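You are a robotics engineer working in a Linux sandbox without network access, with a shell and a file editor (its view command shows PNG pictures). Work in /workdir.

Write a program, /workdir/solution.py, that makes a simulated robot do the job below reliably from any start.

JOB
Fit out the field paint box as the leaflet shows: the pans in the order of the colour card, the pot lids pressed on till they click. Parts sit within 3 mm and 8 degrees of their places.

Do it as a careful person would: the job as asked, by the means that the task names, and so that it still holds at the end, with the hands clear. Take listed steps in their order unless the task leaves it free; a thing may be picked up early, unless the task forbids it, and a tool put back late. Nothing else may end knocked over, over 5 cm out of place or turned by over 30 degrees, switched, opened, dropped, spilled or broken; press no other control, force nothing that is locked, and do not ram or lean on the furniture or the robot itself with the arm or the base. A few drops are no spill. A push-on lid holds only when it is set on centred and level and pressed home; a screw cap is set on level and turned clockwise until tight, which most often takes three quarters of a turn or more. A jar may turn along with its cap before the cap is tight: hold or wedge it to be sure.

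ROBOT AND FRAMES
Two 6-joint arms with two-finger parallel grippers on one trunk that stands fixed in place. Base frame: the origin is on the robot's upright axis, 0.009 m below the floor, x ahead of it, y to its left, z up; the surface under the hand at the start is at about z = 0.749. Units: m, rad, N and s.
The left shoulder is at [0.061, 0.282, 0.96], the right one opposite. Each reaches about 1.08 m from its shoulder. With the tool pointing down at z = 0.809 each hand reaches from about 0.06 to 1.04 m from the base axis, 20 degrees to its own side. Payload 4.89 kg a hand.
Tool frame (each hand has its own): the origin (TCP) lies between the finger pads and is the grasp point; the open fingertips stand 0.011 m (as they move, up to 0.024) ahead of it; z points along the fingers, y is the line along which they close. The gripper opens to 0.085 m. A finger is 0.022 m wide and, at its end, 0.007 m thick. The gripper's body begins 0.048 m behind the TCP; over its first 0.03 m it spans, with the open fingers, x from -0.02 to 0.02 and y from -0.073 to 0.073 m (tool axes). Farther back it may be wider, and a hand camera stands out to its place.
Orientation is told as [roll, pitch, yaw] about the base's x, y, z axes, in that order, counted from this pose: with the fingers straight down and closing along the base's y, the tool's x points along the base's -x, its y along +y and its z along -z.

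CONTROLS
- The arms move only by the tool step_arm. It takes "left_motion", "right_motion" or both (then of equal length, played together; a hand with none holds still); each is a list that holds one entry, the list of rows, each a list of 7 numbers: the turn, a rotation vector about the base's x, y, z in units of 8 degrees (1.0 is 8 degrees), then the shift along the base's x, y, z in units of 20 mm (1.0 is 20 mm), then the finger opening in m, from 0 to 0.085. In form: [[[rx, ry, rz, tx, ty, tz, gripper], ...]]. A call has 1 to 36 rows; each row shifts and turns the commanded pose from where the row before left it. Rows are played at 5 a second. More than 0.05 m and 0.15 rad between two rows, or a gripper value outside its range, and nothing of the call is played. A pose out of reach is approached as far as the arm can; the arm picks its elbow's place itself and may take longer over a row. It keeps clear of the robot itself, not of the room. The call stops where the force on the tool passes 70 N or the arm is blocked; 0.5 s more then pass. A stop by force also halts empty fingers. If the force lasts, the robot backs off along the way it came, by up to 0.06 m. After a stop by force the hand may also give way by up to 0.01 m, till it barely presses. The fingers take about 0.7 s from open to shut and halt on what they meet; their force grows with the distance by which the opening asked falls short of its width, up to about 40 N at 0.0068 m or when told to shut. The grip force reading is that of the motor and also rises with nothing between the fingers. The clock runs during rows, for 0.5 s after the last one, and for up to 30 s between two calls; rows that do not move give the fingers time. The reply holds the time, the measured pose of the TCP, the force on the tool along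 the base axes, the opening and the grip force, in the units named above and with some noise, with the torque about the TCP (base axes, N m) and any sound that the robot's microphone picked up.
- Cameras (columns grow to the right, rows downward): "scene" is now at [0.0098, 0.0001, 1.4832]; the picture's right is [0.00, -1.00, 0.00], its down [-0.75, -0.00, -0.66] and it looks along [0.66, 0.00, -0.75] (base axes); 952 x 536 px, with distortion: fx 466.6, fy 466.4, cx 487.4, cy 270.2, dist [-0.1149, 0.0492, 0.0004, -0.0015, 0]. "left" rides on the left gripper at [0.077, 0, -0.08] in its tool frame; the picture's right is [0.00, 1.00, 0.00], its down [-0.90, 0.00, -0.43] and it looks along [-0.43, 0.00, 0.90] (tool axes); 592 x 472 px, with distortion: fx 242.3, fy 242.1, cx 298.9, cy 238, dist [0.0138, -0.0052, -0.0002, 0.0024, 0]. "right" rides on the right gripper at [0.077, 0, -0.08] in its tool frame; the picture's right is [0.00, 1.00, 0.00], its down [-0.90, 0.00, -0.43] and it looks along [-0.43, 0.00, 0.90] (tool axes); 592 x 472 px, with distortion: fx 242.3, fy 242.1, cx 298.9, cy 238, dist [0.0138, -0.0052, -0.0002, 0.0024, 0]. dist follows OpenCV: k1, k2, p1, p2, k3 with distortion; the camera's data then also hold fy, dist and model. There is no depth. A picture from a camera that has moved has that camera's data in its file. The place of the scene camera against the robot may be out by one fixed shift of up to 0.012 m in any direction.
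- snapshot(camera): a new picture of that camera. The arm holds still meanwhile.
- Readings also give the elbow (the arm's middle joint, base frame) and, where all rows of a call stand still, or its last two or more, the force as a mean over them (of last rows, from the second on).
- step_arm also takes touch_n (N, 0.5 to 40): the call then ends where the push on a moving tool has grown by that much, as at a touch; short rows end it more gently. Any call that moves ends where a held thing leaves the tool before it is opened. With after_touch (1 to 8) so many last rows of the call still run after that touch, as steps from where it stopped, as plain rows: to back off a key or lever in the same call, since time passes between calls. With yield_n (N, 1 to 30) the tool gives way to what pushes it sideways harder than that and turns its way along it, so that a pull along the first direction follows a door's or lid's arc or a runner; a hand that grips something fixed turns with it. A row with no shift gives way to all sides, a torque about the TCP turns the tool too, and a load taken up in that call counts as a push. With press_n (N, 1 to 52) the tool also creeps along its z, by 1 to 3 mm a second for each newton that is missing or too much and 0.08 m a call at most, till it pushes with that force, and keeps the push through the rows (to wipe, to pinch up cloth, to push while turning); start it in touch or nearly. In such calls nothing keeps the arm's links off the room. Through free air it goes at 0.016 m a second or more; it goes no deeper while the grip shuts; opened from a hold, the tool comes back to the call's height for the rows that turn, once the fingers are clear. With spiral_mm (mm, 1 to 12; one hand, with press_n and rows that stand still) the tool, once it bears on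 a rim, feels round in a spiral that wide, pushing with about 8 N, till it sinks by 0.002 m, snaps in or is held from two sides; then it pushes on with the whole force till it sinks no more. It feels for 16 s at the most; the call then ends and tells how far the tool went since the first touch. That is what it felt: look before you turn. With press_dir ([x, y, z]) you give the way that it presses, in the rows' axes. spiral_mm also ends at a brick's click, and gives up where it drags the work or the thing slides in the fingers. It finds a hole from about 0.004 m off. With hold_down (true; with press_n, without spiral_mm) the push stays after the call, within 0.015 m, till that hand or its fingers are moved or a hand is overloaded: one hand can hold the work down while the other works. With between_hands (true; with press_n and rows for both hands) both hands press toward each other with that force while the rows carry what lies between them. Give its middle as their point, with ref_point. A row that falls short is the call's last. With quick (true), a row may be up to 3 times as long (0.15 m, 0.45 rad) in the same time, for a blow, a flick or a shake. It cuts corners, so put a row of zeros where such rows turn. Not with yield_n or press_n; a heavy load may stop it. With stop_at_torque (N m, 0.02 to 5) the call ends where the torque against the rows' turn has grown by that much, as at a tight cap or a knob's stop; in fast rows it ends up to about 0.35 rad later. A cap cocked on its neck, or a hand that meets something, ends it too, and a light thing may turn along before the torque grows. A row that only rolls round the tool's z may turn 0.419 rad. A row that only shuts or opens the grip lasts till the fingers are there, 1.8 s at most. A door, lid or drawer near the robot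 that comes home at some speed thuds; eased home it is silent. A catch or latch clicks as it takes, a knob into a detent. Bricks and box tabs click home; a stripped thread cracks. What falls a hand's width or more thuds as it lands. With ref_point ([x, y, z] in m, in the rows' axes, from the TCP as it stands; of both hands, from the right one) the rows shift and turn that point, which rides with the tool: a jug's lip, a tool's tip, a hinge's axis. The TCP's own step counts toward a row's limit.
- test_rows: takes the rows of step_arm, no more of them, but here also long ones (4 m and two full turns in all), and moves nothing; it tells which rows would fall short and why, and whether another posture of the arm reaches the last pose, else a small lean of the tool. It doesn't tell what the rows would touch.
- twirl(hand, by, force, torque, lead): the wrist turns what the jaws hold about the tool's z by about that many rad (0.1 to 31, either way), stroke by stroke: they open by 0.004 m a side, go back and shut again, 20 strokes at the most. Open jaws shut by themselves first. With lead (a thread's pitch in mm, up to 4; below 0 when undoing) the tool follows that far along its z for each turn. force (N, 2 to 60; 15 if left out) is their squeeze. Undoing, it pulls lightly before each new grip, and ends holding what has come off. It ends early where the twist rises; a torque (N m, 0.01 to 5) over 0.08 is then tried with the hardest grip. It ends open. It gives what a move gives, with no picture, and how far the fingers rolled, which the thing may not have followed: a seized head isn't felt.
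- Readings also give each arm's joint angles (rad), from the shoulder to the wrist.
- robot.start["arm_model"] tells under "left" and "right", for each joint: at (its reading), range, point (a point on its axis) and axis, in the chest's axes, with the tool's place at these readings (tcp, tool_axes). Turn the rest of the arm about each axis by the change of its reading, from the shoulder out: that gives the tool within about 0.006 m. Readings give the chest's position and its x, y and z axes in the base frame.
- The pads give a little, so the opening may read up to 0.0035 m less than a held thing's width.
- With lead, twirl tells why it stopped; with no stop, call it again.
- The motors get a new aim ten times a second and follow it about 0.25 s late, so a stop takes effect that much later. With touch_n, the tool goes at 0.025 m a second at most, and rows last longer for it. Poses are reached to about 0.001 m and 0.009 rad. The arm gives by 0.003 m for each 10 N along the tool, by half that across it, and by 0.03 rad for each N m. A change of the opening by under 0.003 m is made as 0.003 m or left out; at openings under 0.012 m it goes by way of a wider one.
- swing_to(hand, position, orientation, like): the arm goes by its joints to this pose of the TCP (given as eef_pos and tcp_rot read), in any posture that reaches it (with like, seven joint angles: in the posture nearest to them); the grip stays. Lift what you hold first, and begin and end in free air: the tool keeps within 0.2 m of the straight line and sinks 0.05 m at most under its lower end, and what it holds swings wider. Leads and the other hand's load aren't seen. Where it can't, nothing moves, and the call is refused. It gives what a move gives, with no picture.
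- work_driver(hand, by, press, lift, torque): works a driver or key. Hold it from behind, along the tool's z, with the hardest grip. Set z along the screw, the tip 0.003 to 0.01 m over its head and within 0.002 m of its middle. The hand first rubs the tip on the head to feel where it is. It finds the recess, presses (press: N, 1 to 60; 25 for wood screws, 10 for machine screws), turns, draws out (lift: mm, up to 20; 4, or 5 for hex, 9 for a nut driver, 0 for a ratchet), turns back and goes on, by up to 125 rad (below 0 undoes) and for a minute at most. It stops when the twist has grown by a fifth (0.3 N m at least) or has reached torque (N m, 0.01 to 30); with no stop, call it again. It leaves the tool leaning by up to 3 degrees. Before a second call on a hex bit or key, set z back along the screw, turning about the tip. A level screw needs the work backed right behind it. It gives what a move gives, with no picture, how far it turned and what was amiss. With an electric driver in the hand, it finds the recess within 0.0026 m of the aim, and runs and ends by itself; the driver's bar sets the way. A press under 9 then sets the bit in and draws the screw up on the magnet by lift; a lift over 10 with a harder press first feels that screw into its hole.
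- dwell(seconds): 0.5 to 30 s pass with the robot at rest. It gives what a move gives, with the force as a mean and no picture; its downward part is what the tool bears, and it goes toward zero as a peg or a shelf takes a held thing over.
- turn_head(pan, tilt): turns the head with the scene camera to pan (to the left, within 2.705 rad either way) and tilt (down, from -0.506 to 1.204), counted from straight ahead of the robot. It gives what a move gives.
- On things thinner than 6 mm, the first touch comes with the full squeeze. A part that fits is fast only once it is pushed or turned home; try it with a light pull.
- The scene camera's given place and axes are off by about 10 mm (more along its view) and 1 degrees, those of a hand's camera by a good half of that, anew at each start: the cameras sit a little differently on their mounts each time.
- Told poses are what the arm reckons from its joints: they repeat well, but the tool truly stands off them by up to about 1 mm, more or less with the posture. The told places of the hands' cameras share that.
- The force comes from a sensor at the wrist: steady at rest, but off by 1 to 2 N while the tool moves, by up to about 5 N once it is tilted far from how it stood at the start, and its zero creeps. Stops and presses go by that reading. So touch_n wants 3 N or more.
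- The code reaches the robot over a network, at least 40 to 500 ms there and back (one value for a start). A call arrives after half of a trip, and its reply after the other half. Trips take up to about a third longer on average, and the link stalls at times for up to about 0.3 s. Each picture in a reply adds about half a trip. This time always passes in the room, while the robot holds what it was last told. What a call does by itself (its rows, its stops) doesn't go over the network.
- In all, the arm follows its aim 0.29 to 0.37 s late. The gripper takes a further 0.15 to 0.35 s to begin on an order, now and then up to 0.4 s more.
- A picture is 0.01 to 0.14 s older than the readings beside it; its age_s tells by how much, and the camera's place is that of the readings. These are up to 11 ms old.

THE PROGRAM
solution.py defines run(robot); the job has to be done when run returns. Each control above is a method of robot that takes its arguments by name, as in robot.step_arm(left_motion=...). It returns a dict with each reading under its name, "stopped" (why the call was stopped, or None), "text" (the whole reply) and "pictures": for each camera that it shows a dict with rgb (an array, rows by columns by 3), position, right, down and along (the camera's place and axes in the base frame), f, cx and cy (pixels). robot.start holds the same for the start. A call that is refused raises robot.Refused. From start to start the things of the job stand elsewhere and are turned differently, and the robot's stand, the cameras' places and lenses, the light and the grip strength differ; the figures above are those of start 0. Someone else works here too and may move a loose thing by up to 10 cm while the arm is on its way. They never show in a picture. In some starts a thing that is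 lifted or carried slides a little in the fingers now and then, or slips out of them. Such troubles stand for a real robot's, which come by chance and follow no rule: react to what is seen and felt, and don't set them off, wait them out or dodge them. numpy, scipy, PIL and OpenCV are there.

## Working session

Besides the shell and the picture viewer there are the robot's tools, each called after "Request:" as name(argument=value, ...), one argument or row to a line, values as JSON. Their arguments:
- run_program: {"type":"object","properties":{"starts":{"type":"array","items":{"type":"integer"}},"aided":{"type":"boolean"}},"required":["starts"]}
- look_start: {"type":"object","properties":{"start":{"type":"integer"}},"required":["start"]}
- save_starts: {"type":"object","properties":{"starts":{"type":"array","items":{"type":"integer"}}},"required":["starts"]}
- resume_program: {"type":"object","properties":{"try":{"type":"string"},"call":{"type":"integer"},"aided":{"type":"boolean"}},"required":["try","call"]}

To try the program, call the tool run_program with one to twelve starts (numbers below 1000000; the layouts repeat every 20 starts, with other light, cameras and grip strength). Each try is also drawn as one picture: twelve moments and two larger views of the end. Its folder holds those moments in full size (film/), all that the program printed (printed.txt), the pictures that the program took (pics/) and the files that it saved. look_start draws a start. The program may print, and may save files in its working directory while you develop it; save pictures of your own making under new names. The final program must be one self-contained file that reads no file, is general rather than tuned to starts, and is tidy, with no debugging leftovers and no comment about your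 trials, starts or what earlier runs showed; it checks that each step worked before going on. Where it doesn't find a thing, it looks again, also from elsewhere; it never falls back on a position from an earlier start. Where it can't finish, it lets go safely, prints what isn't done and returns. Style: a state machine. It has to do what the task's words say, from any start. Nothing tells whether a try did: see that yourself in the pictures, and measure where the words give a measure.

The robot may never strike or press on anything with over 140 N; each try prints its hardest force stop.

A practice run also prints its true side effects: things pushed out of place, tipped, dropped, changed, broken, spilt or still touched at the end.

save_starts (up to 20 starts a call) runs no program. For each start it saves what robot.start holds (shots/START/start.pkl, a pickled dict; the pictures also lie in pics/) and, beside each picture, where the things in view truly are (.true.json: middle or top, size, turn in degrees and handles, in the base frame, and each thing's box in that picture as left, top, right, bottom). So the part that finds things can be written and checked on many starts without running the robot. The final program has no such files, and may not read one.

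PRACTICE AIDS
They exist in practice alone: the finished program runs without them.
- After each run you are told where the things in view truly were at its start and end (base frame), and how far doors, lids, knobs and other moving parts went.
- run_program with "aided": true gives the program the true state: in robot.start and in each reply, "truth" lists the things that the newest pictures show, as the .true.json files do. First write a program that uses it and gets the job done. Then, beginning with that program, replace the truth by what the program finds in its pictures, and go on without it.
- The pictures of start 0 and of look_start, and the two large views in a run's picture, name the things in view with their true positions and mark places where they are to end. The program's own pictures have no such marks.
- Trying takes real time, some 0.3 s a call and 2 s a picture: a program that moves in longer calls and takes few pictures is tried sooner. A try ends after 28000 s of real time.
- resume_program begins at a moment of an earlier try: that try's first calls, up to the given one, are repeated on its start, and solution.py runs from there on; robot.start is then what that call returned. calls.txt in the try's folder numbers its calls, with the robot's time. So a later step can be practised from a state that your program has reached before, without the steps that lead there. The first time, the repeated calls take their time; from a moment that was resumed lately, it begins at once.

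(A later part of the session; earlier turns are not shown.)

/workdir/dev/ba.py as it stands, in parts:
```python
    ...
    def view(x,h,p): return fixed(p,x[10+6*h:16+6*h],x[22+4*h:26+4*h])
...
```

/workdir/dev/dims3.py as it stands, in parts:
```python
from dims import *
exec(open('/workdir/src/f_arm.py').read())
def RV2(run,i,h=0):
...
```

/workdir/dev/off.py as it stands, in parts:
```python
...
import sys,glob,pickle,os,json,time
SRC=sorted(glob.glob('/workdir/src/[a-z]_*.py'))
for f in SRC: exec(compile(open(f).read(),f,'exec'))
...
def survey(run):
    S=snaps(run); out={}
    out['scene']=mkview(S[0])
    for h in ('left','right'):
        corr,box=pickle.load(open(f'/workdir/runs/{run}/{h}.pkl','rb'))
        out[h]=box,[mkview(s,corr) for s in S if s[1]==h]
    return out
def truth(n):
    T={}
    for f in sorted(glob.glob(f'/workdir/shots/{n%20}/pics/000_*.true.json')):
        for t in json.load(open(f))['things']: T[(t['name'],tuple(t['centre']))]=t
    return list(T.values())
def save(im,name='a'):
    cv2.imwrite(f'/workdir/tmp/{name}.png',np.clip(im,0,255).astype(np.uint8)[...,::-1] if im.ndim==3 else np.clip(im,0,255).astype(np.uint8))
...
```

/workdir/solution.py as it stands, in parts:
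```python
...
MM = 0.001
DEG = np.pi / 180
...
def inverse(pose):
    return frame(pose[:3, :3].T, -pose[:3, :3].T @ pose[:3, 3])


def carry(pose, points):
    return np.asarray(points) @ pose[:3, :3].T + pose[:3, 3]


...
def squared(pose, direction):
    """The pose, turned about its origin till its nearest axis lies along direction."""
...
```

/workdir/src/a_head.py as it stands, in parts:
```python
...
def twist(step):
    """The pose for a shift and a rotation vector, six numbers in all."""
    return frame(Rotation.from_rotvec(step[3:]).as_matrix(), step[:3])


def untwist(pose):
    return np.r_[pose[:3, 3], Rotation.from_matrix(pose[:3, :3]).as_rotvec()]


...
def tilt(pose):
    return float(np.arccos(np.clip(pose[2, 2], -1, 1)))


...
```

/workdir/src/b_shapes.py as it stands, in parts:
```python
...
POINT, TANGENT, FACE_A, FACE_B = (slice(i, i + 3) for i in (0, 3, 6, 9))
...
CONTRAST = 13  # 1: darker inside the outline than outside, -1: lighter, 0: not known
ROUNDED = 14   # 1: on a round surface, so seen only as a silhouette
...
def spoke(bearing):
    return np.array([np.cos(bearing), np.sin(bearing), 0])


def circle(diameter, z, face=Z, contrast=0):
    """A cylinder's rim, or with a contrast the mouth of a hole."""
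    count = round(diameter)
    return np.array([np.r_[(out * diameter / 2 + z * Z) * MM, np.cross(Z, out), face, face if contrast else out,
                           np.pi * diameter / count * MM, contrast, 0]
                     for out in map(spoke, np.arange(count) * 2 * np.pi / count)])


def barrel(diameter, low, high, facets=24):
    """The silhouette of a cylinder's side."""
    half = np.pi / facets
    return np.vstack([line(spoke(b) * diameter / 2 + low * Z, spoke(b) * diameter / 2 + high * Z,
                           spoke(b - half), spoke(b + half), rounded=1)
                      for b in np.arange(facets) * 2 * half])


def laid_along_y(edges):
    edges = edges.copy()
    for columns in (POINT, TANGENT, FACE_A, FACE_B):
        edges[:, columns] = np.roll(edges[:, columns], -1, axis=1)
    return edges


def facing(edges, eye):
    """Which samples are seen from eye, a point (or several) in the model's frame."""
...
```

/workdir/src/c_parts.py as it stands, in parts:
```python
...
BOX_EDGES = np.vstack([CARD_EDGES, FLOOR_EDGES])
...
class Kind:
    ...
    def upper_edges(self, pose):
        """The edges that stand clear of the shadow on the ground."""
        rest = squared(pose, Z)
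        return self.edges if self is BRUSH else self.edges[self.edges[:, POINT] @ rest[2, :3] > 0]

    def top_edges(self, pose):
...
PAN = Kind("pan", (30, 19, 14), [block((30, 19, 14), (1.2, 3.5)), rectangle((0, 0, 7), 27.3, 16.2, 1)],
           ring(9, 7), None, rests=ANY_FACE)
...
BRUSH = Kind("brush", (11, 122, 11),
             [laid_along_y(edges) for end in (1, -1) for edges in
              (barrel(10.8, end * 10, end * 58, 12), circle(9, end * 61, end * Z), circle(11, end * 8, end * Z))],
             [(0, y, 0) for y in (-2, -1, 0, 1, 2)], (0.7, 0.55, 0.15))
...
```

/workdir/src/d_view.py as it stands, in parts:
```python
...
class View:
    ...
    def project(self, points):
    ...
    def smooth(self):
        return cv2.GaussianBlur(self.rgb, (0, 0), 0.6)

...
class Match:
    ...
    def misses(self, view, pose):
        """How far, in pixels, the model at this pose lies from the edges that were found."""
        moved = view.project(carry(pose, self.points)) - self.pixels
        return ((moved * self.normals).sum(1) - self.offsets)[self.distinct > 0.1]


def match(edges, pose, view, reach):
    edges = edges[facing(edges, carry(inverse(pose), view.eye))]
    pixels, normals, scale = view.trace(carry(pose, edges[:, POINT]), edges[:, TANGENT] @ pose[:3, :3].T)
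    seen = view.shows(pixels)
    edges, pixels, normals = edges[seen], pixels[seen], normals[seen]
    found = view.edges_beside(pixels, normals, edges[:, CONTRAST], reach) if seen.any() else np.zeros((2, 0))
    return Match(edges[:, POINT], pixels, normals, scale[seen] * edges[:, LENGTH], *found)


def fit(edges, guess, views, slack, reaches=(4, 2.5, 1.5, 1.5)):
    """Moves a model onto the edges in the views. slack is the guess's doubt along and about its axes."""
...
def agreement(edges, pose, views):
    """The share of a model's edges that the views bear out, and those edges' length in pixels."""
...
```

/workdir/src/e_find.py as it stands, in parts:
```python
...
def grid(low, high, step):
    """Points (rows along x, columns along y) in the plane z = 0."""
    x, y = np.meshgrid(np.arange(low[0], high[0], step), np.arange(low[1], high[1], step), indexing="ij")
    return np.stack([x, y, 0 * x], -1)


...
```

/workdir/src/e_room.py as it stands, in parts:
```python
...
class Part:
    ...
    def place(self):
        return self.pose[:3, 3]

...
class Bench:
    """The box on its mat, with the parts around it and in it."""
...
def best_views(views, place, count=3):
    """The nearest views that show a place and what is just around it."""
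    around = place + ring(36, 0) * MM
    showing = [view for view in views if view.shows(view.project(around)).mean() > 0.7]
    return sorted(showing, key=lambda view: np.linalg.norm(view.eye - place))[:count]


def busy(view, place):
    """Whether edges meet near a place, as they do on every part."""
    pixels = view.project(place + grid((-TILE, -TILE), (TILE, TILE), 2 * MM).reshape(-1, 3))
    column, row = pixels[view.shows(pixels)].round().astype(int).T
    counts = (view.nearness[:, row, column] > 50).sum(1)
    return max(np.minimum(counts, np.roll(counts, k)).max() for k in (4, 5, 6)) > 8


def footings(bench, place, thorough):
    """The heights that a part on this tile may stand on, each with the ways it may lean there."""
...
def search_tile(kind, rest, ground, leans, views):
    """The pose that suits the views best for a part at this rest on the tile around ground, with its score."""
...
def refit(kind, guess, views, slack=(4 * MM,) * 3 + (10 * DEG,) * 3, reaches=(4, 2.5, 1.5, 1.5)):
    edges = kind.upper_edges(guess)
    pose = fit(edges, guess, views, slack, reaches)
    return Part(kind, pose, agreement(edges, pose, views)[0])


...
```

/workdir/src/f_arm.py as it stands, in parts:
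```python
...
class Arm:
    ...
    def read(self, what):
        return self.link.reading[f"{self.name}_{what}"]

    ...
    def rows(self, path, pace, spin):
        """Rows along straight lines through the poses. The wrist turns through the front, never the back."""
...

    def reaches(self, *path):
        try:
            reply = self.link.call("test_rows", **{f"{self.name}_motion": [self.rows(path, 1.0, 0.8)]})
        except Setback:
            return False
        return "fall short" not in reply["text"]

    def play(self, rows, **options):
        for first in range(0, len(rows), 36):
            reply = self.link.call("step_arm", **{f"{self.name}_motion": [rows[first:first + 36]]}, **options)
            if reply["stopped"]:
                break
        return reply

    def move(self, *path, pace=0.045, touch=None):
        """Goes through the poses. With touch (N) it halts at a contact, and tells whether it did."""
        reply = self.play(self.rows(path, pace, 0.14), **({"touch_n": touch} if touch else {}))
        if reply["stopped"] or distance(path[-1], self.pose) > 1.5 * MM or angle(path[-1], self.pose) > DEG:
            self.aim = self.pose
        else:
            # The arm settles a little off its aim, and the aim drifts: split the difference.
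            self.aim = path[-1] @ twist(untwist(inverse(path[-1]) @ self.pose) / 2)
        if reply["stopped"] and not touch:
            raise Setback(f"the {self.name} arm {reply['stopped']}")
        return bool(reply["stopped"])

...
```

View /workdir/tmp/a.png

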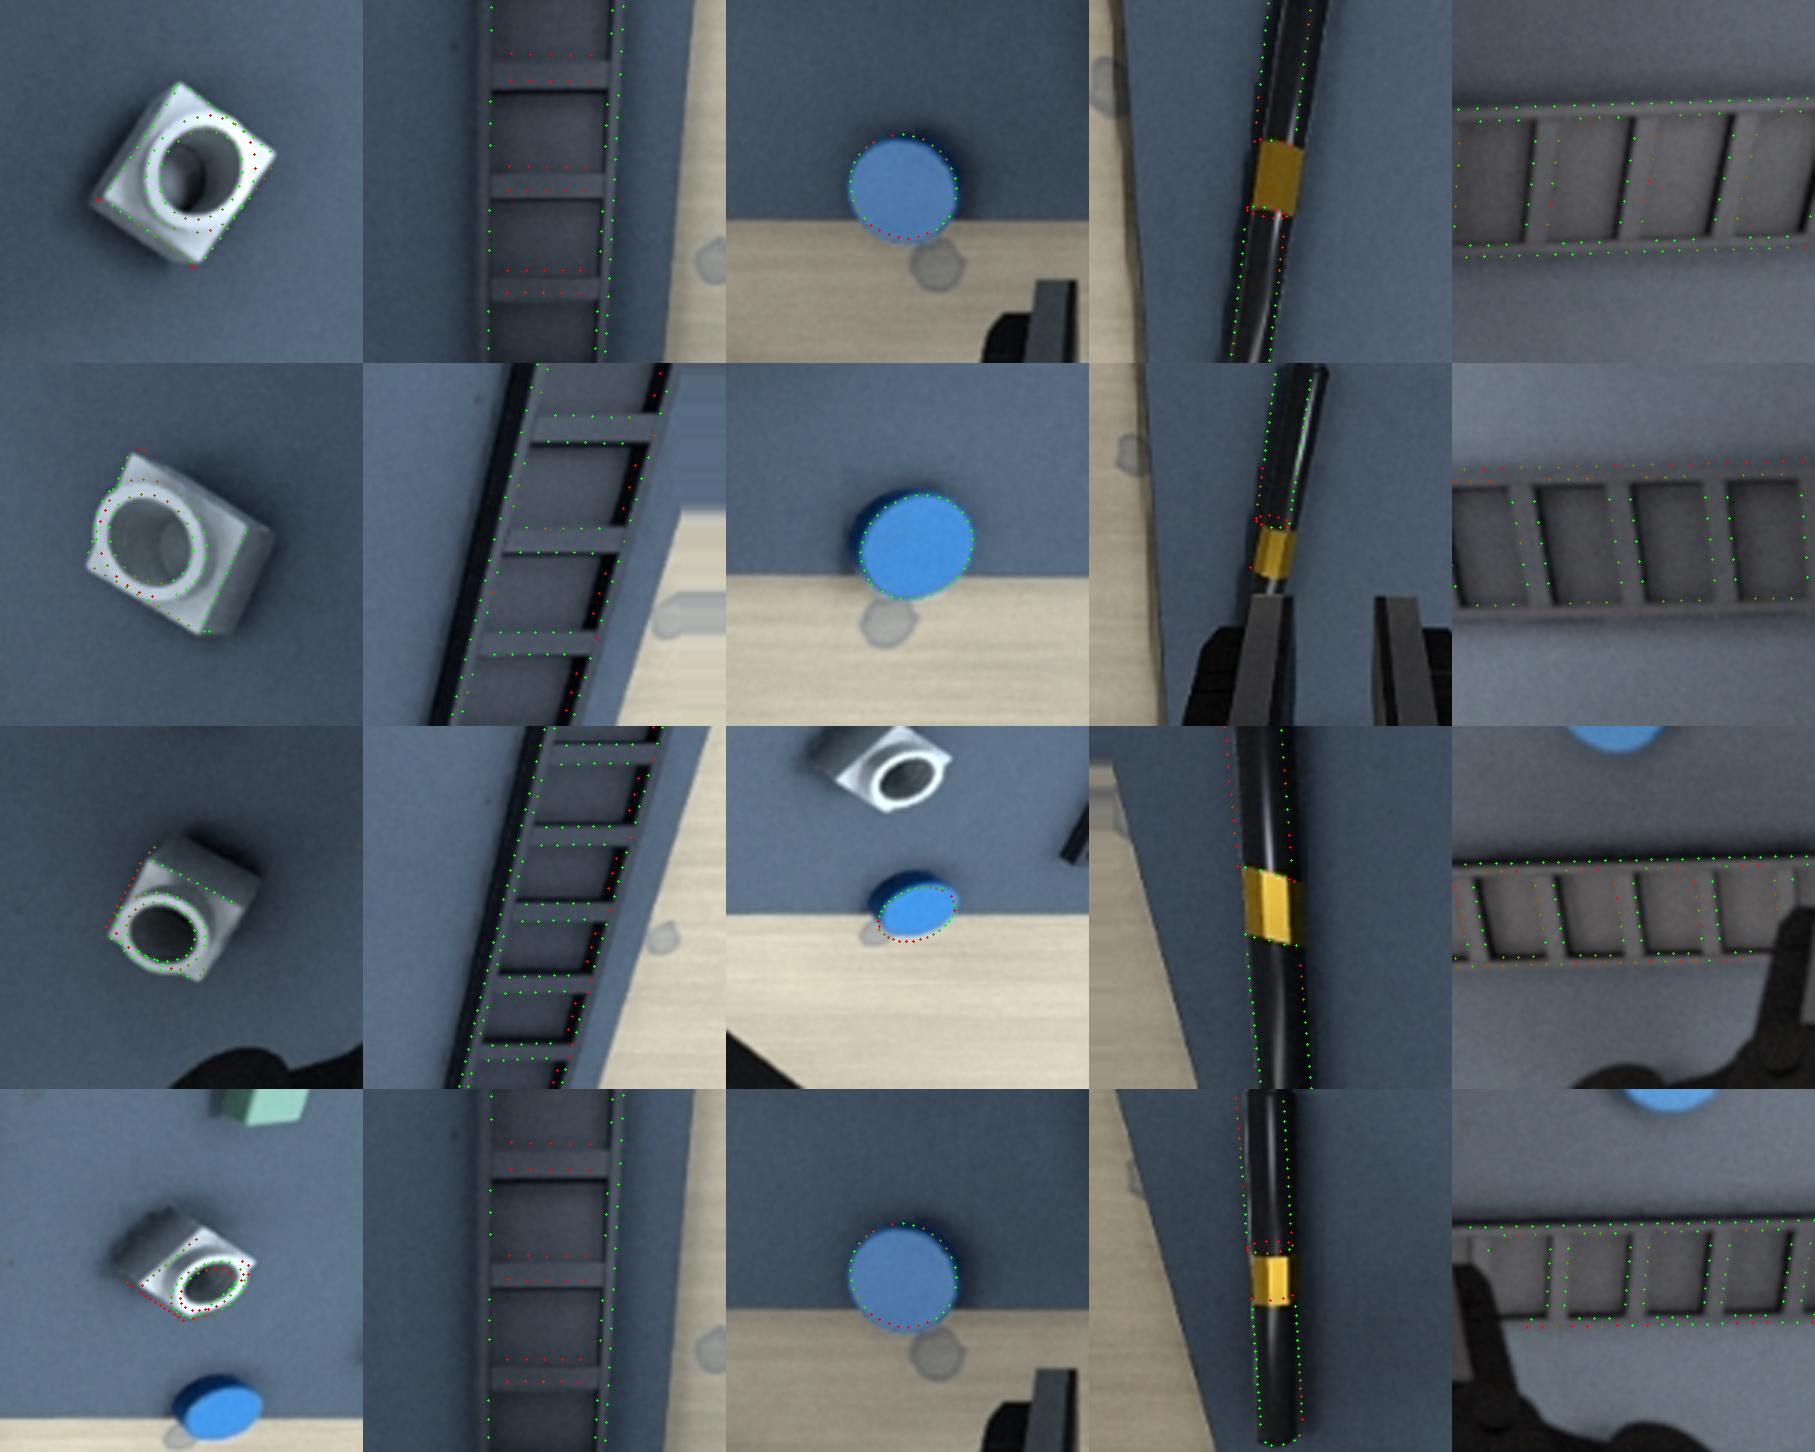

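```bash
cd /workdir && python3 - <<'EOF'
def sub(p,*pairs):
    p='/workdir/src/'+p; s=open(p).read()
    for a,b in pairs:
        assert s.count(a)==1,(p,a); s=s.replace(a,b)
    open(p,'w').write(s)
sub('b_shapes.py',('def barrel(diameter, low, high, facets=24):','def barrel(diameter, low, high, facets=24, contrast=0):'),
 ('spoke(b + half), rounded=1)','spoke(b + half), contrast, rounded=1)'))
sub('d_view.py',('''    edges = edges[facing(edges, carry(inverse(pose), view.eye))]
''','''    eye = carry(inverse(pose), view.eye)
    edges = edges[facing(edges, eye)]
    far_side = (edges[:, ROUNDED] > 0) & (((eye - edges[:, POINT]) * edges[:, FACE_A]).sum(1) < 0)
    edges[far_side, CONTRAST] *= -1
'''))
sub('c_parts.py',('''        rest = squared(pose, Z)
        return self.edges if self is BRUSH else self.edges[self.edges[:, POINT] @ rest[2, :3] > 0]
''','''        up = squared(pose, Z)[2, :3]
        edges = self.edges if self is BRUSH else self.edges[self.edges[:, POINT] @ up > 0]
        if self is PAN:  # its white upper face is lighter than anything beside it
            outline = (edges[:, POINT] @ up > abs(self.size @ up) / 2 - 0.1 * MM) & (edges[:, CONTRAST] == 0)
            outline &= edges[:, ROUNDED] == 0
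            edges[outline, CONTRAST] = -np.sign(np.cross(edges[outline, POINT], edges[outline, TANGENT]) @ up)
        return edges
'''),
('''             [laid_along_y(edges) for end in (1, -1) for edges in
              (barrel(10.8, end * 10, end * 58, 12), circle(9, end * 61, end * Z), circle(11, end * 8, end * Z))],''',
'''             [laid_along_y(edges) for edges in
              (circle(9, -61, -Z), barrel(10.8, -58, -9, 12, 1), circle(11, -8, -Z), barrel(11, -8, 8, 12),
               circle(11, 8), barrel(10.8, 9, 58, 12, 1), circle(9, 61))],'''))
sub('e_room.py',('''    return Part(kind, pose, agreement(edges, pose, views)[0])''','''    poses = [fit(edges, pose, [view], (0.7 * MM,) * 3 + (0.2 * DEG,) * 3, (2.5,)) for view in views]
    shares, lengths = np.array([agreement(edges, seen, [view]) for seen, view in zip(poses, views)]).T
    return Part(kind, pose, shares @ lengths / max(lengths.sum(), 1))'''))
sub('f_arm.py',('''        reply = self.play(self.rows(path, pace, 0.14), **''','''        reply = self.play(self.rows(path, pace, 0.14) + self.still(2), **'''),
('''    def reaches(''','''    def still(self, count):
        return [[0.0] * 6 + [self.opening]] * count

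    def reaches('''))
EOF
cat > dev/sub.py <<'EOF'
def sub(p,*pairs):
    p='/workdir/src/'+p; s=open(p).read()
    for a,b in pairs:
        assert s.count(a)==1,(p,a,s.count(a)); s=s.replace(a,b)
    open(p,'w').write(s)
EOF
cat src/[a-f]_*.py dev/x2.py dev/log.py > solution.py
cd dev;  export OMP_NUM_THREADS=1 OPENBLAS_NUM_THREADS=1; python3 t7.py | grep -v '^ ' | cut -c1-80; cat > t8.py <<'EOF'
from off import *
for n in (3,4,5,7,8,9,11,12,13,17,18,19):
    S=survey(f'009_start{n}')
    for h in ('left','right'):
        o=[]
        for v in S[h][1][::2]:
            g=v.smooth[...,1]
            f=lambda g:np.percentile(np.hypot(cv2.Sobel(g,-1,1,0),cv2.Sobel(g,-1,0,1)),99.7)
            o.append(f(g)/f(cv2.GaussianBlur(g,(0,0),2)))
        print(n,h,np.array(o))
EOF
python3 t8.py
```

```text
pot 0.76 0.91 [7, 8, 9, 0]
rail 0.74 0.87 [8, 7, 6]
lid 0.73 0.99 [8, 7, 0]
brush 0.7 0.92 [9, 10, 6, 5]
rail 0.67 0.84 [7, 8, 9, 6]
[('scene', 0.097), ('left', 0.127), ('left', 0.123), ('left', 0.107), ('left', 0
3 left [1.71 1.79 1.73 1.74 1.72 1.69]
3 right [2.1  2.1  2.03 2.1  1.92 1.99]
4 left [2.13 2.23 2.15 2.21 2.14 2.04]
4 right [1.9  1.92 1.89 1.94 1.82 1.87]
5 left [1.84 1.9  1.86 1.85 1.82 1.82]
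5 right [1.77 1.81 1.74 1.78 1.72 1.79]
7 left [1.98 2.04 1.97 2.01 1.94 1.93]
7 right [2.13 2.13 2.08 2.16 2.05 2.04]
8 left [2.11 2.16 2.1  2.12 2.12 2.  ]
8 right [1.97 2.01 1.96 2.03 1.94 1.98]
9 left [2.16 2.22 2.14 2.21 2.17 2.08]
9 right [2.14 2.24 2.15 2.22 2.12 2.15]
11 left [2.02 2.07 2.04 2.07 2.01 1.93]
11 right [2.05 2.07 2.01 2.06 1.93 2.  ]
12 left [1.74 1.78 1.74 1.79 1.77 1.72]
12 right [2.18 2.28 2.22 2.31 2.11 2.19]
13 left [2.05 2.06 1.97 2.   1.93]
13 right [2.   2.   1.98 2.08 1.91 2.  ]
17 left [2.03 2.06 2.02 2.09 1.99 2.01]
17 right [1.79 1.8  1.78 1.81 1.74 1.77]
18 left [2.   2.04 2.03 2.01 2.01 1.89]
18 right [2.02 2.07 2.04 2.05 1.92 1.98]
19 left [2.07 2.18 2.08 2.13 2.1 ]
19 right [2.31 2.28 2.25 2.32 2.1  2.23]
```

Request:
run_program(
  starts=[7,19],
)

```text
start 7: the program ran to its end; ended at 93 s after 71 calls; force stops 0; side effects: none; picture: runs/010_start7/film.png
truly, at the start (base frame, m): pan rail middle [0.698, 0.419, 0.743], turned 7.0 degrees; pan rail middle [0.826, -0.223, 0.743], turned -178.0 degrees; yellow watercolour pan middle [0.481, -0.189, 0.737], turned 134.0 degrees; orange watercolour pan middle [0.486, 0.269, 0.746], turned 86.0 degrees; red watercolour pan middle [0.688, -0.349, 0.746], turned 23.0 degrees; pink watercolour pan middle [0.461, 0.15, 0.74], turned 38.0 degrees; purple watercolour pan middle [0.511, 0.407, 0.746], turned 154.0 degrees; blue watercolour pan middle [0.558, -0.168, 0.746], turned 93.0 degrees; teal watercolour pan middle [0.469, 0.067, 0.737], turned 99.0 degrees; green watercolour pan middle [0.597, -0.239, 0.746], turned -38.0 degrees; beige watercolour pan middle [0.578, 0.405, 0.746], turned -54.0 degrees; brown watercolour pan middle [0.443,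 0.111, 0.737], turned 111.0 degrees; grey watercolour pan middle [0.626, -0.33, 0.746], turned -149.0 degrees; black watercolour pan middle [0.454, 0.321, 0.742], turned 73.0 degrees; water pot middle [0.731, 0.292, 0.753], turned 155.0 degrees; water pot middle [0.855, -0.155, 0.753], turned 170.0 degrees
truly, at the end (base frame, m): pan rail middle [0.698, 0.419, 0.743], turned 7.0 degrees; pan rail middle [0.826, -0.223, 0.743], turned -178.0 degrees; yellow watercolour pan middle [0.481, -0.189, 0.737], turned 134.0 degrees; orange watercolour pan middle [0.486, 0.269, 0.746], turned 86.0 degrees; red watercolour pan middle [0.688, -0.349, 0.746], turned 23.0 degrees; pink watercolour pan middle [0.461, 0.15, 0.74], turned 38.0 degrees; purple watercolour pan middle [0.511, 0.407, 0.746], turned 154.0 degrees; blue watercolour pan middle [0.558, -0.168, 0.746], turned 93.0 degrees; teal watercolour pan middle [0.469, 0.067, 0.737], turned 99.0 degrees; green watercolour pan middle [0.597, -0.239, 0.746], turned -38.0 degrees; beige watercolour pan middle [0.578, 0.405, 0.746], turned -54.0 degrees; brown watercolour pan middle [0.443, 0.111, 0.737], turned 111.0 degrees; grey watercolour pan middle [0.626, -0.33, 0.746], turned -149.0 degrees; black watercolour pan middle [0.454, 0.321, 0.742], turned 73.0 degrees; water pot middle [0.731, 0.292, 0.753], turned 155.0 degrees; water pot middle [0.855, -0.155, 0.753], turned 170.0 degrees
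left 0.31 [0.6005 0.0327 0.745 ]
right 0.22 [0.5992 0.0325 0.7453]
real 45 cpu 1

start 19: the program ran to its end; ended at 71 s after 69 calls; force stops 0; side effects: none; picture: runs/010_start19/film.png
truly, at the start (base frame, m): pan rail middle [0.595, 0.113, 0.75], turned -66.0 degrees; pan rail middle [0.651, -0.395, 0.75], turned -77.0 degrees; yellow watercolour pan middle [0.393, -0.359, 0.753], turned -106.0 degrees; orange watercolour pan middle [0.382, 0.059, 0.753], turned 34.0 degrees; red watercolour pan middle [0.329, -0.318, 0.744], turned -76.0 degrees; pink watercolour pan middle [0.353, 0.175, 0.744], turned -110.0 degrees; purple watercolour pan middle [0.487, 0.044, 0.753], turned -168.0 degrees; blue watercolour pan middle [0.32, -0.206, 0.744], turned -160.0 degrees; teal watercolour pan middle [0.378, 0.259, 0.748], turned 130.0 degrees; green watercolour pan middle [0.338, -0.369, 0.749], turned 85.0 degrees; beige watercolour pan middle [0.46, 0.284, 0.753], turned -42.0 degrees; brown watercolour pan middle [0.301, -0.269, 0.744], turned 155.0 degrees; grey watercolour pan middle [0.521, -0.475, 0.753], turned 172.0 degrees; black watercolour pan middle [0.308, -0.091, 0.744], turned -146.0 degrees; water pot middle [0.729, 0.149, 0.76], turned 73.0 degrees; water pot middle [0.539, -0.293, 0.76], turned -2.0 degrees
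truly, at the end (base frame, m): pan rail middle [0.595, 0.113, 0.75], turned -66.0 degrees; pan rail middle [0.651, -0.395, 0.75], turned -77.0 degrees; yellow watercolour pan middle [0.393, -0.359, 0.753], turned -106.0 degrees; orange watercolour pan middle [0.382, 0.059, 0.753], turned 34.0 degrees; red watercolour pan middle [0.329, -0.318, 0.744], turned -76.0 degrees; pink watercolour pan middle [0.353, 0.175, 0.744], turned -110.0 degrees; purple watercolour pan middle [0.487, 0.044, 0.753], turned -168.0 degrees; blue watercolour pan middle [0.32, -0.206, 0.744], turned -160.0 degrees; teal watercolour pan middle [0.378, 0.259, 0.748], turned 130.0 degrees; green watercolour pan middle [0.338, -0.369, 0.749], turned 85.0 degrees; beige watercolour pan middle [0.46, 0.284, 0.753], turned -42.0 degrees; brown watercolour pan middle [0.301, -0.269, 0.744], turned 155.0 degrees; grey watercolour pan middle [0.521, -0.475, 0.753], turned 172.0 degrees; black watercolour pan middle [0.308, -0.091, 0.744], turned -146.0 degrees; water pot middle [0.729, 0.149, 0.76], turned 73.0 degrees; water pot middle [0.539, -0.293, 0.76], turned -2.0 degrees
no reach -90
left 0.14 [ 0.4663 -0.1187  0.7519]
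right 0.14 [ 0.4656 -0.1187  0.7516]
real 37 cpu 1
```

```bash
cd /workdir/dev && export OMP_NUM_THREADS=1 OPENBLAS_NUM_THREADS=1; sed -e "s/f'009_start{n}'/f'0{10 if n!=12 else 9:02d}_start{n}'/" t7.py > t7b.py; python3 t7b.py | head -19; time python3 t6.py
```

```text
pot 0.76 0.88 [7, 8, 9, 0]
    0.44 0.91 [-1.43 -0.59  0.04]
    0.89 0.91 [ 0.25  0.   -0.01]
    0.82 0.89 [ 0.58  0.64 -0.03]
    0.45 0.9 [-3.61 -0.84  0.11]
rail 0.73 0.98 [8, 7, 6]
    0.6 0.98 [ 1.71  0.16 -0.03]
    0.95 0.97 [-0.02 -0.39 -0.02]
    0.97 1.0 [-0.17  0.68 -0.01]
lid 0.7 0.98 [8, 7, 0]
    0.48 1.0 [2.17 0.13 0.02]
    1.0 0.97 [-0.07  0.01  0.  ]
    0.78 0.94 [-2.03  0.36  0.01]
brush 0.71 0.92 [9, 10, 6, 5]
    0.9 0.95 [ 0.33  0.18 -0.09]
    0.89 0.9 [ 0.19 -0.58  0.16]
    0.94 0.94 [-0.16 -0.02  0.02]
    0.85 0.88 [-0.37  0.    0.02]
rail 0.67 0.84 [7, 8, 9, 6]
3 19 [2, 1, 2, 2, 1, 11] [0.47 0.54 0.62] missed [('brown watercolour pan', 30)]
4 19 [2, 2, 2, 2, 1, 12] [0.53 0.56 0.57] missed []
     brush 0.76 [-90.  11.  -3.] 1 [0.1  0.1  0.12] None
5 19 [2, 1, 2, 2, 1, 12] [0.51 0.58 0.64] missed []
     brush 0.85 [  65. -354.   -1.] 6 [0.77 0.59 0.12] None
7 19 [2, 2, 2, 2, 1, 11] [0.43 0.48 0.49] missed [('pink watercolour pan', 90)]
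     pan 0.97 [-146.   95.   -9.] 2 [0.35 0.28 0.29] ('brown watercolour pan', 0, np.float64(2.8))
     pan 0.96 [-125.   49.   -8.] 0 [0.11 0.58 0.65] ('teal watercolour pan', 0, np.float64(2.2))
     pan 0.8 [ 23. 375.  -2.] 1 [1.06 0.87 0.48] ('beige watercolour pan', 0, np.float64(4.4))
     brush 0.75 [ -99. -373.    1.] 9 [0.73 0.55 0.14] None
     brush 0.74 [-90.  24.  -1.] 10 [0.21 0.24 0.27] None
8 22 [2, 1, 2, 2, 1, 12] [0.54 0.57 0.58] missed []
9 21 [2, 1, 2, 2, 1, 12] [0.54 0.57 0.58] missed []
     pan 0.82 [-119.  258.   -5.] 156 None ('black watercolour pan', 90, np.float64(3.1))
11 21 [2, 1, 2, 2, 1, 12] [0.48 0.51 0.53] missed []
12 20 [2, 1, 2, 2, 1, 12] [0.53 0.55 0.56] missed []
     rail 0.84 [156. 259.  -2.] 1 [0.52 0.49 0.48] ('pan rail', 0, np.float64(0.3))
     pan 0.77 [ -31. -414.   -1.] 30 [0.33 0.35 0.68] ('blue watercolour pan', 32, np.float64(0.5))
13 19 [2, 1, 2, 2, 1, 12] [0.44 0.51 0.59] missed []
     pan 0.78 [ 36. 433.  -4.] 174 None ('beige watercolour pan', 90, np.float64(1.4))
17 18 [2, 1, 2, 2, 1, 12] [0.43 0.49 0.56] missed []
     pan 0.98 [-117.  322.   -5.] 96 None ('beige watercolour pan', 90, np.float64(2.0))
18 19 [2, 2, 2, 2, 1, 12] [0.49 0.51 0.53] missed []
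     pot 0.85 [253. 271.   8.] 1 [1.31 1.27 1.17] ('water pot', 0, np.float64(1.0))
     brush 0.75 [-90.   9.  -3.] 3 [0.1  0.12 0.13] None
     pan 0.96 [ -77. -444.   -6.] 169 None ('yellow watercolour pan', 180, np.float64(2.3))
     pan 0.84 [-115. -176.   -4.] 35 [0.54 0.34 0.29] ('brown watercolour pan', 36, np.float64(1.1))
19 23 [2, 1, 2, 2, 1, 12] [0.45 0.53 0.61] missed []
real	2m2.999s
user	3m59.187s
sys	0m1.337s
```

```bash
cd /workdir/dev && export OMP_NUM_THREADS=1 OPENBLAS_NUM_THREADS=1; cat > t8.py <<'EOF'
from off import *
for run,h in (('010_start7','left'),('010_start7','right'),('010_start19','right'),('009_start17','left')):
    box,V=survey(run)[h]; V=V[:8]; print(run,h,untwist(inverse(V[0].told)@V[0].pose)*1000,V[0].focal,V[0].middle,V[0].lens*100)
    bs=[fit(BOX_EDGES,box,[v],[.01]*3+[.05]*3) for v in V]; ms=[match(BOX_EDGES,b,v,1.5) for b,v in zip(bs,V)]
    for v,b,m in zip(V,bs,ms): print('  ',untwist(inverse(box)@b)*1000,np.median(abs(m.misses(v,b))).round(2),np.median(abs(m.misses(v,box))).round(2))
    f0,c0,l0=V[0].focal.copy(),V[0].middle.copy(),V[0].lens.copy()
    def f(x):
        for v in V: v.pose=v.told@twist(x[:6]*1e-3); v.focal=f0*(1+x[12]*1e-3); v.middle=c0+x[13:15]; v.lens=l0+np.r_[x[15]*1e-3,0,0,0,0]
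        return np.concatenate([m.misses(v,box@twist(x[6:12]*1e-3)) for v,m in zip(V,ms)])
    r=least_squares(f,np.zeros(16),loss='soft_l1',f_scale=.4); print(r.x,np.median(abs(r.fun)))
EOF
python3 t8.py
```

```text
010_start7 left [ -3.98  -0.77   4.46 -16.87  -2.    -0.28] [242.3 242.1] [298.9 238. ] [ 1.38 -0.52 -0.02  0.24  0.  ]
   [ 0.23  0.12  0.34 -0.77  5.35 -1.49] 0.1 0.18
   [ 0.19  0.29  0.22 -2.05  6.53 -2.05] 0.13 0.37
   [ 0.52  0.65  1.23 -3.81  9.09 -2.96] 0.1 0.39
   [ 0.03  0.43 -0.47 -4.85  0.63 -0.75] 0.16 0.42
   [ 0.36  0.58  0.27 -6.69  1.7  -2.34] 0.09 0.32
   [ 2.14  0.53  1.19  0.03  4.87 -1.72] 0.1 1.93
   [ 1.98 -0.11  0.35 -4.51  2.92 -3.16] 0.12 1.33
   [ 1.18 -1.47 -0.15 -5.74 -0.13 -1.13] 0.14 1.7
[ -4.58  -0.72   2.85 -15.96  -3.86   7.96   0.22   0.73   0.2   -0.31   3.36  -9.     8.82  -0.83  -0.13   1.72] 0.2805836212745745
010_start7 right [-6.96  8.51  4.33 -0.61  6.83 -1.19] [242.3 242.1] [298.9 238. ] [ 1.38 -0.52 -0.02  0.24  0.  ]
   [ 0.07 -0.21  0.01  2.25  2.01 -0.74] 0.09 0.12
   [ 0.15 -0.11  0.11  1.12  4.6   0.03] 0.13 0.3
   [ 0.36  0.15  0.41 -1.12  5.12 -0.88] 0.11 0.24
   [ 0.01  0.14 -0.12 -1.83  0.26  0.33] 0.13 0.19
   [ 0.27  0.12  0.18 -2.31  0.1   0.24] 0.1 0.33
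   [ 0.18  0.19  0.4   1.49 -0.67 -0.56] 0.02 0.53
   [-0.2   0.29 -0.38  1.1  -0.3  -0.57] 0.13 0.18
   [-0.61  0.27 -0.03  3.08  0.71 -1.01] 0.08 0.44
[-7.32  8.35  4.19  0.03  4.53  0.31  0.09  0.23  0.21 -1.44  1.83 -2.09  0.72 -1.05 -0.46 -0.03] 0.1893883976386987
010_start19 right [-0.01 -3.81  2.62 -5.88  5.93 -6.47] [242.3 242.1] [298.9 238. ] [ 1.38 -0.52 -0.02  0.24  0.  ]
   [ 0.17 -0.21 -0.07  2.22  1.05 -0.07] 0.08 0.14
   [ 0.03  0.01  0.28  0.05  2.13 -0.43] 0.07 0.11
   [-0.05 -0.16  0.13  1.47 -0.43  1.26] 0.1 0.14
   [ 0.15 -0.09 -0.02  1.38  1.93  0.84] 0.07 0.13
   [ 0.11  0.13  0.04  0.72  2.55 -1.06] 0.06 0.15
   [ 0.51 -2.55  1.89 -2.89  9.58 11.18] 0.12 0.44
   [ 0.34 -0.12 -0.31  1.65  1.48  0.89] 0.07 0.27
   [0.1  0.14 0.03 0.42 1.06 0.84] 0.07 0.2
[-0.35 -3.88  2.87 -6.18  6.07 -7.43  0.07 -0.15  0.05  0.79  1.12  1.5  -1.2  -0.45 -0.03 -0.3 ] 0.10931212986707606
009_start17 left [ -0.12   5.88 -13.88  -7.25  16.78  -6.34] [242.3 242.1] [298.9 238. ] [ 1.38 -0.52 -0.02  0.24  0.  ]
   [ 0.08 -0.15  0.32 -0.68  3.34  0.41] 0.09 0.11
   [-0.04  0.05  0.13  0.46 -0.36 -0.81] 0.13 0.14
   [-0.   -0.14  0.13  1.7   0.79  0.96] 0.09 0.13
   [-0.16 -0.47  0.62  1.    2.46  2.41] 0.11 0.16
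   [ 0.07  0.12  0.71 -1.91  4.7  -0.86] 0.07 0.2
   [ 1.05  0.07  0.53  1.76  0.54 -0.72] 0.01 1.0
   [ 0.68 -0.38  0.06 -2.53  0.61 -0.57] 0.14 0.56
   [ 0.45 -1.48 -0.49 -3.26 -2.23  1.28] 0.11 0.98
[ -0.65   5.54 -13.7   -6.4   17.65  -1.85  -0.09   0.1    0.35   2.27   1.29  -3.07  -0.58  -0.27  -0.59   0.04] 0.13862537279373896
```

```bash
cd /workdir/dev && cat > t7.py <<'EOF'
from off import *
ims=[]
for n,h,name in ((7,'left','pink'),(9,'left','black'),(13,'left','beige'),(3,'right','brown'),(12,'right','blue'),(18,'right','yellow')):
    box,V=survey(f'009_start{n}')[h]; B=Bench(box); kind=PAN
    c=np.array([t for t in truth(n) if t['name'].startswith(name)][0]['centre'])
    P=carry(B.mat,grid((-.245,-.015),(.2,.47),TILE).reshape(-1,3)*[1,1 if h=='left' else -1,1]); place=P[np.argmin(np.linalg.norm(P-c,axis=1))]+.01*Z
    vs=best_views(V,place); print(n,name,(place-c)*1000,[busy(v,place) for v in vs]); res=[]
    for height,leans in footings(B,place,False):
        for k,rest in enumerate(PAN.rests):
            s,P=search_tile(kind,rest,np.r_[place[:2],height],leans,vs); q=refit(kind,P,vs); res.append((s,q,k,len(leans)))
    res.sort(key=lambda a:-a[0])
    print([(round(s,2),round(q.share,2),k,l,round(tilt(q.pose)/DEG)) for s,q,k,l in res[:7]].__str__().replace('np.float64',''))
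    q=max(res,key=lambda a:a[1].share)[1]
    for v in (vs*4)[:3]:
        u=v.project(q.place).round(); k=5;w=30
        im=cv2.resize(cv2.getRectSubPix(v.rgb.astype(np.uint8),(2*w+1,2*w+1),tuple(u)),None,fx=k,fy=k,interpolation=cv2.INTER_CUBIC)
        m=match(kind.upper_edges(q.pose),q.pose,v,1.5)
        for p,d in zip(m.pixels,m.distinct*np.clip(1.8-abs(m.offsets),0,1)): cv2.circle(im,tuple(((p-u+w+.5)*k).astype(int).tolist()),2,(255-255*d,255*d,0),-1)
        ims.append(im)
save(np.hstack([np.vstack(ims[i:i+3]) for i in range(0,len(ims),3)]))
EOF
export OMP_NUM_THREADS=1 OPENBLAS_NUM_THREADS=1;  time python3 t7.py
```

```text
7 pink [-11.3   -0.49   8.61] [np.True_, np.True_, np.True_]
[((0.66), (0.62), 3, 1, 90), ((0.64), (0.57), 2, 1, 96), ((0.51), (0.55), 1, 1, 172), ((0.48), (0.23), 0, 1, 7), ((0.35), (0.14), 5, 1, 95), ((0.35), (0.37), 4, 1, 87)]
9 black [-13.17  -0.81   8.77] [np.True_, np.True_]
[((0.76), (0.97), 3, 1, 89), ((0.75), (0.97), 2, 1, 95), ((0.62), (0.82), 1, 1, 156), ((0.59), (0.34), 0, 1, 11), ((0.48), (0.45), 4, 1, 84), ((0.46), (0.7), 5, 1, 94)]
13 beige [8.54 0.93 8.75] [np.True_, np.True_, np.True_]
[((0.77), (0.89), 2, 1, 98), ((0.73), (0.96), 3, 1, 90), ((0.65), (0.38), 0, 1, 10), ((0.61), (0.9), 2, 2, 98), ((0.58), (0.76), 1, 1, 173), ((0.56), (0.39), 0, 2, 10), ((0.53), (0.79), 1, 2, 172)]
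3 brown [-15.06  10.16   5.6 ] [np.True_, np.True_, np.True_]
[((0.78), (0.72), 0, 2, 30), ((0.67), (0.62), 5, 2, 121), ((0.67), (0.48), 1, 2, 150), ((0.66), (0.49), 2, 2, 100), ((0.66), (0.53), 5, 1, 97), ((0.66), (0.44), 3, 2, 105), ((0.65), (0.51), 1, 1, 176)]
12 blue [13.75  8.43  4.4 ] [np.True_, np.True_, np.True_]
[((0.84), (0.8), 0, 2, 30), ((0.76), (0.5), 1, 2, 150), ((0.73), (0.31), 2, 2, 72), ((0.66), (0.52), 3, 2, 102), ((0.57), (0.36), 3, 1, 92), ((0.54), (0.28), 0, 1, 14), ((0.53), (0.3), 2, 1, 70)]
18 yellow [-1.42 10.21 11.53] [np.True_]
[((0.87), (0.5), 2, 1, 90), ((0.87), (0.38), 3, 1, 97), ((0.78), (0.43), 3, 2, 76), ((0.78), (0.45), 0, 1, 2), ((0.76), (0.94), 1, 1, 169), ((0.71), (0.44), 0, 2, 5), ((0.71), (0.36), 2, 2, 111)]
real	0m3.071s
user	0m2.981s
sys	0m0.101s
```

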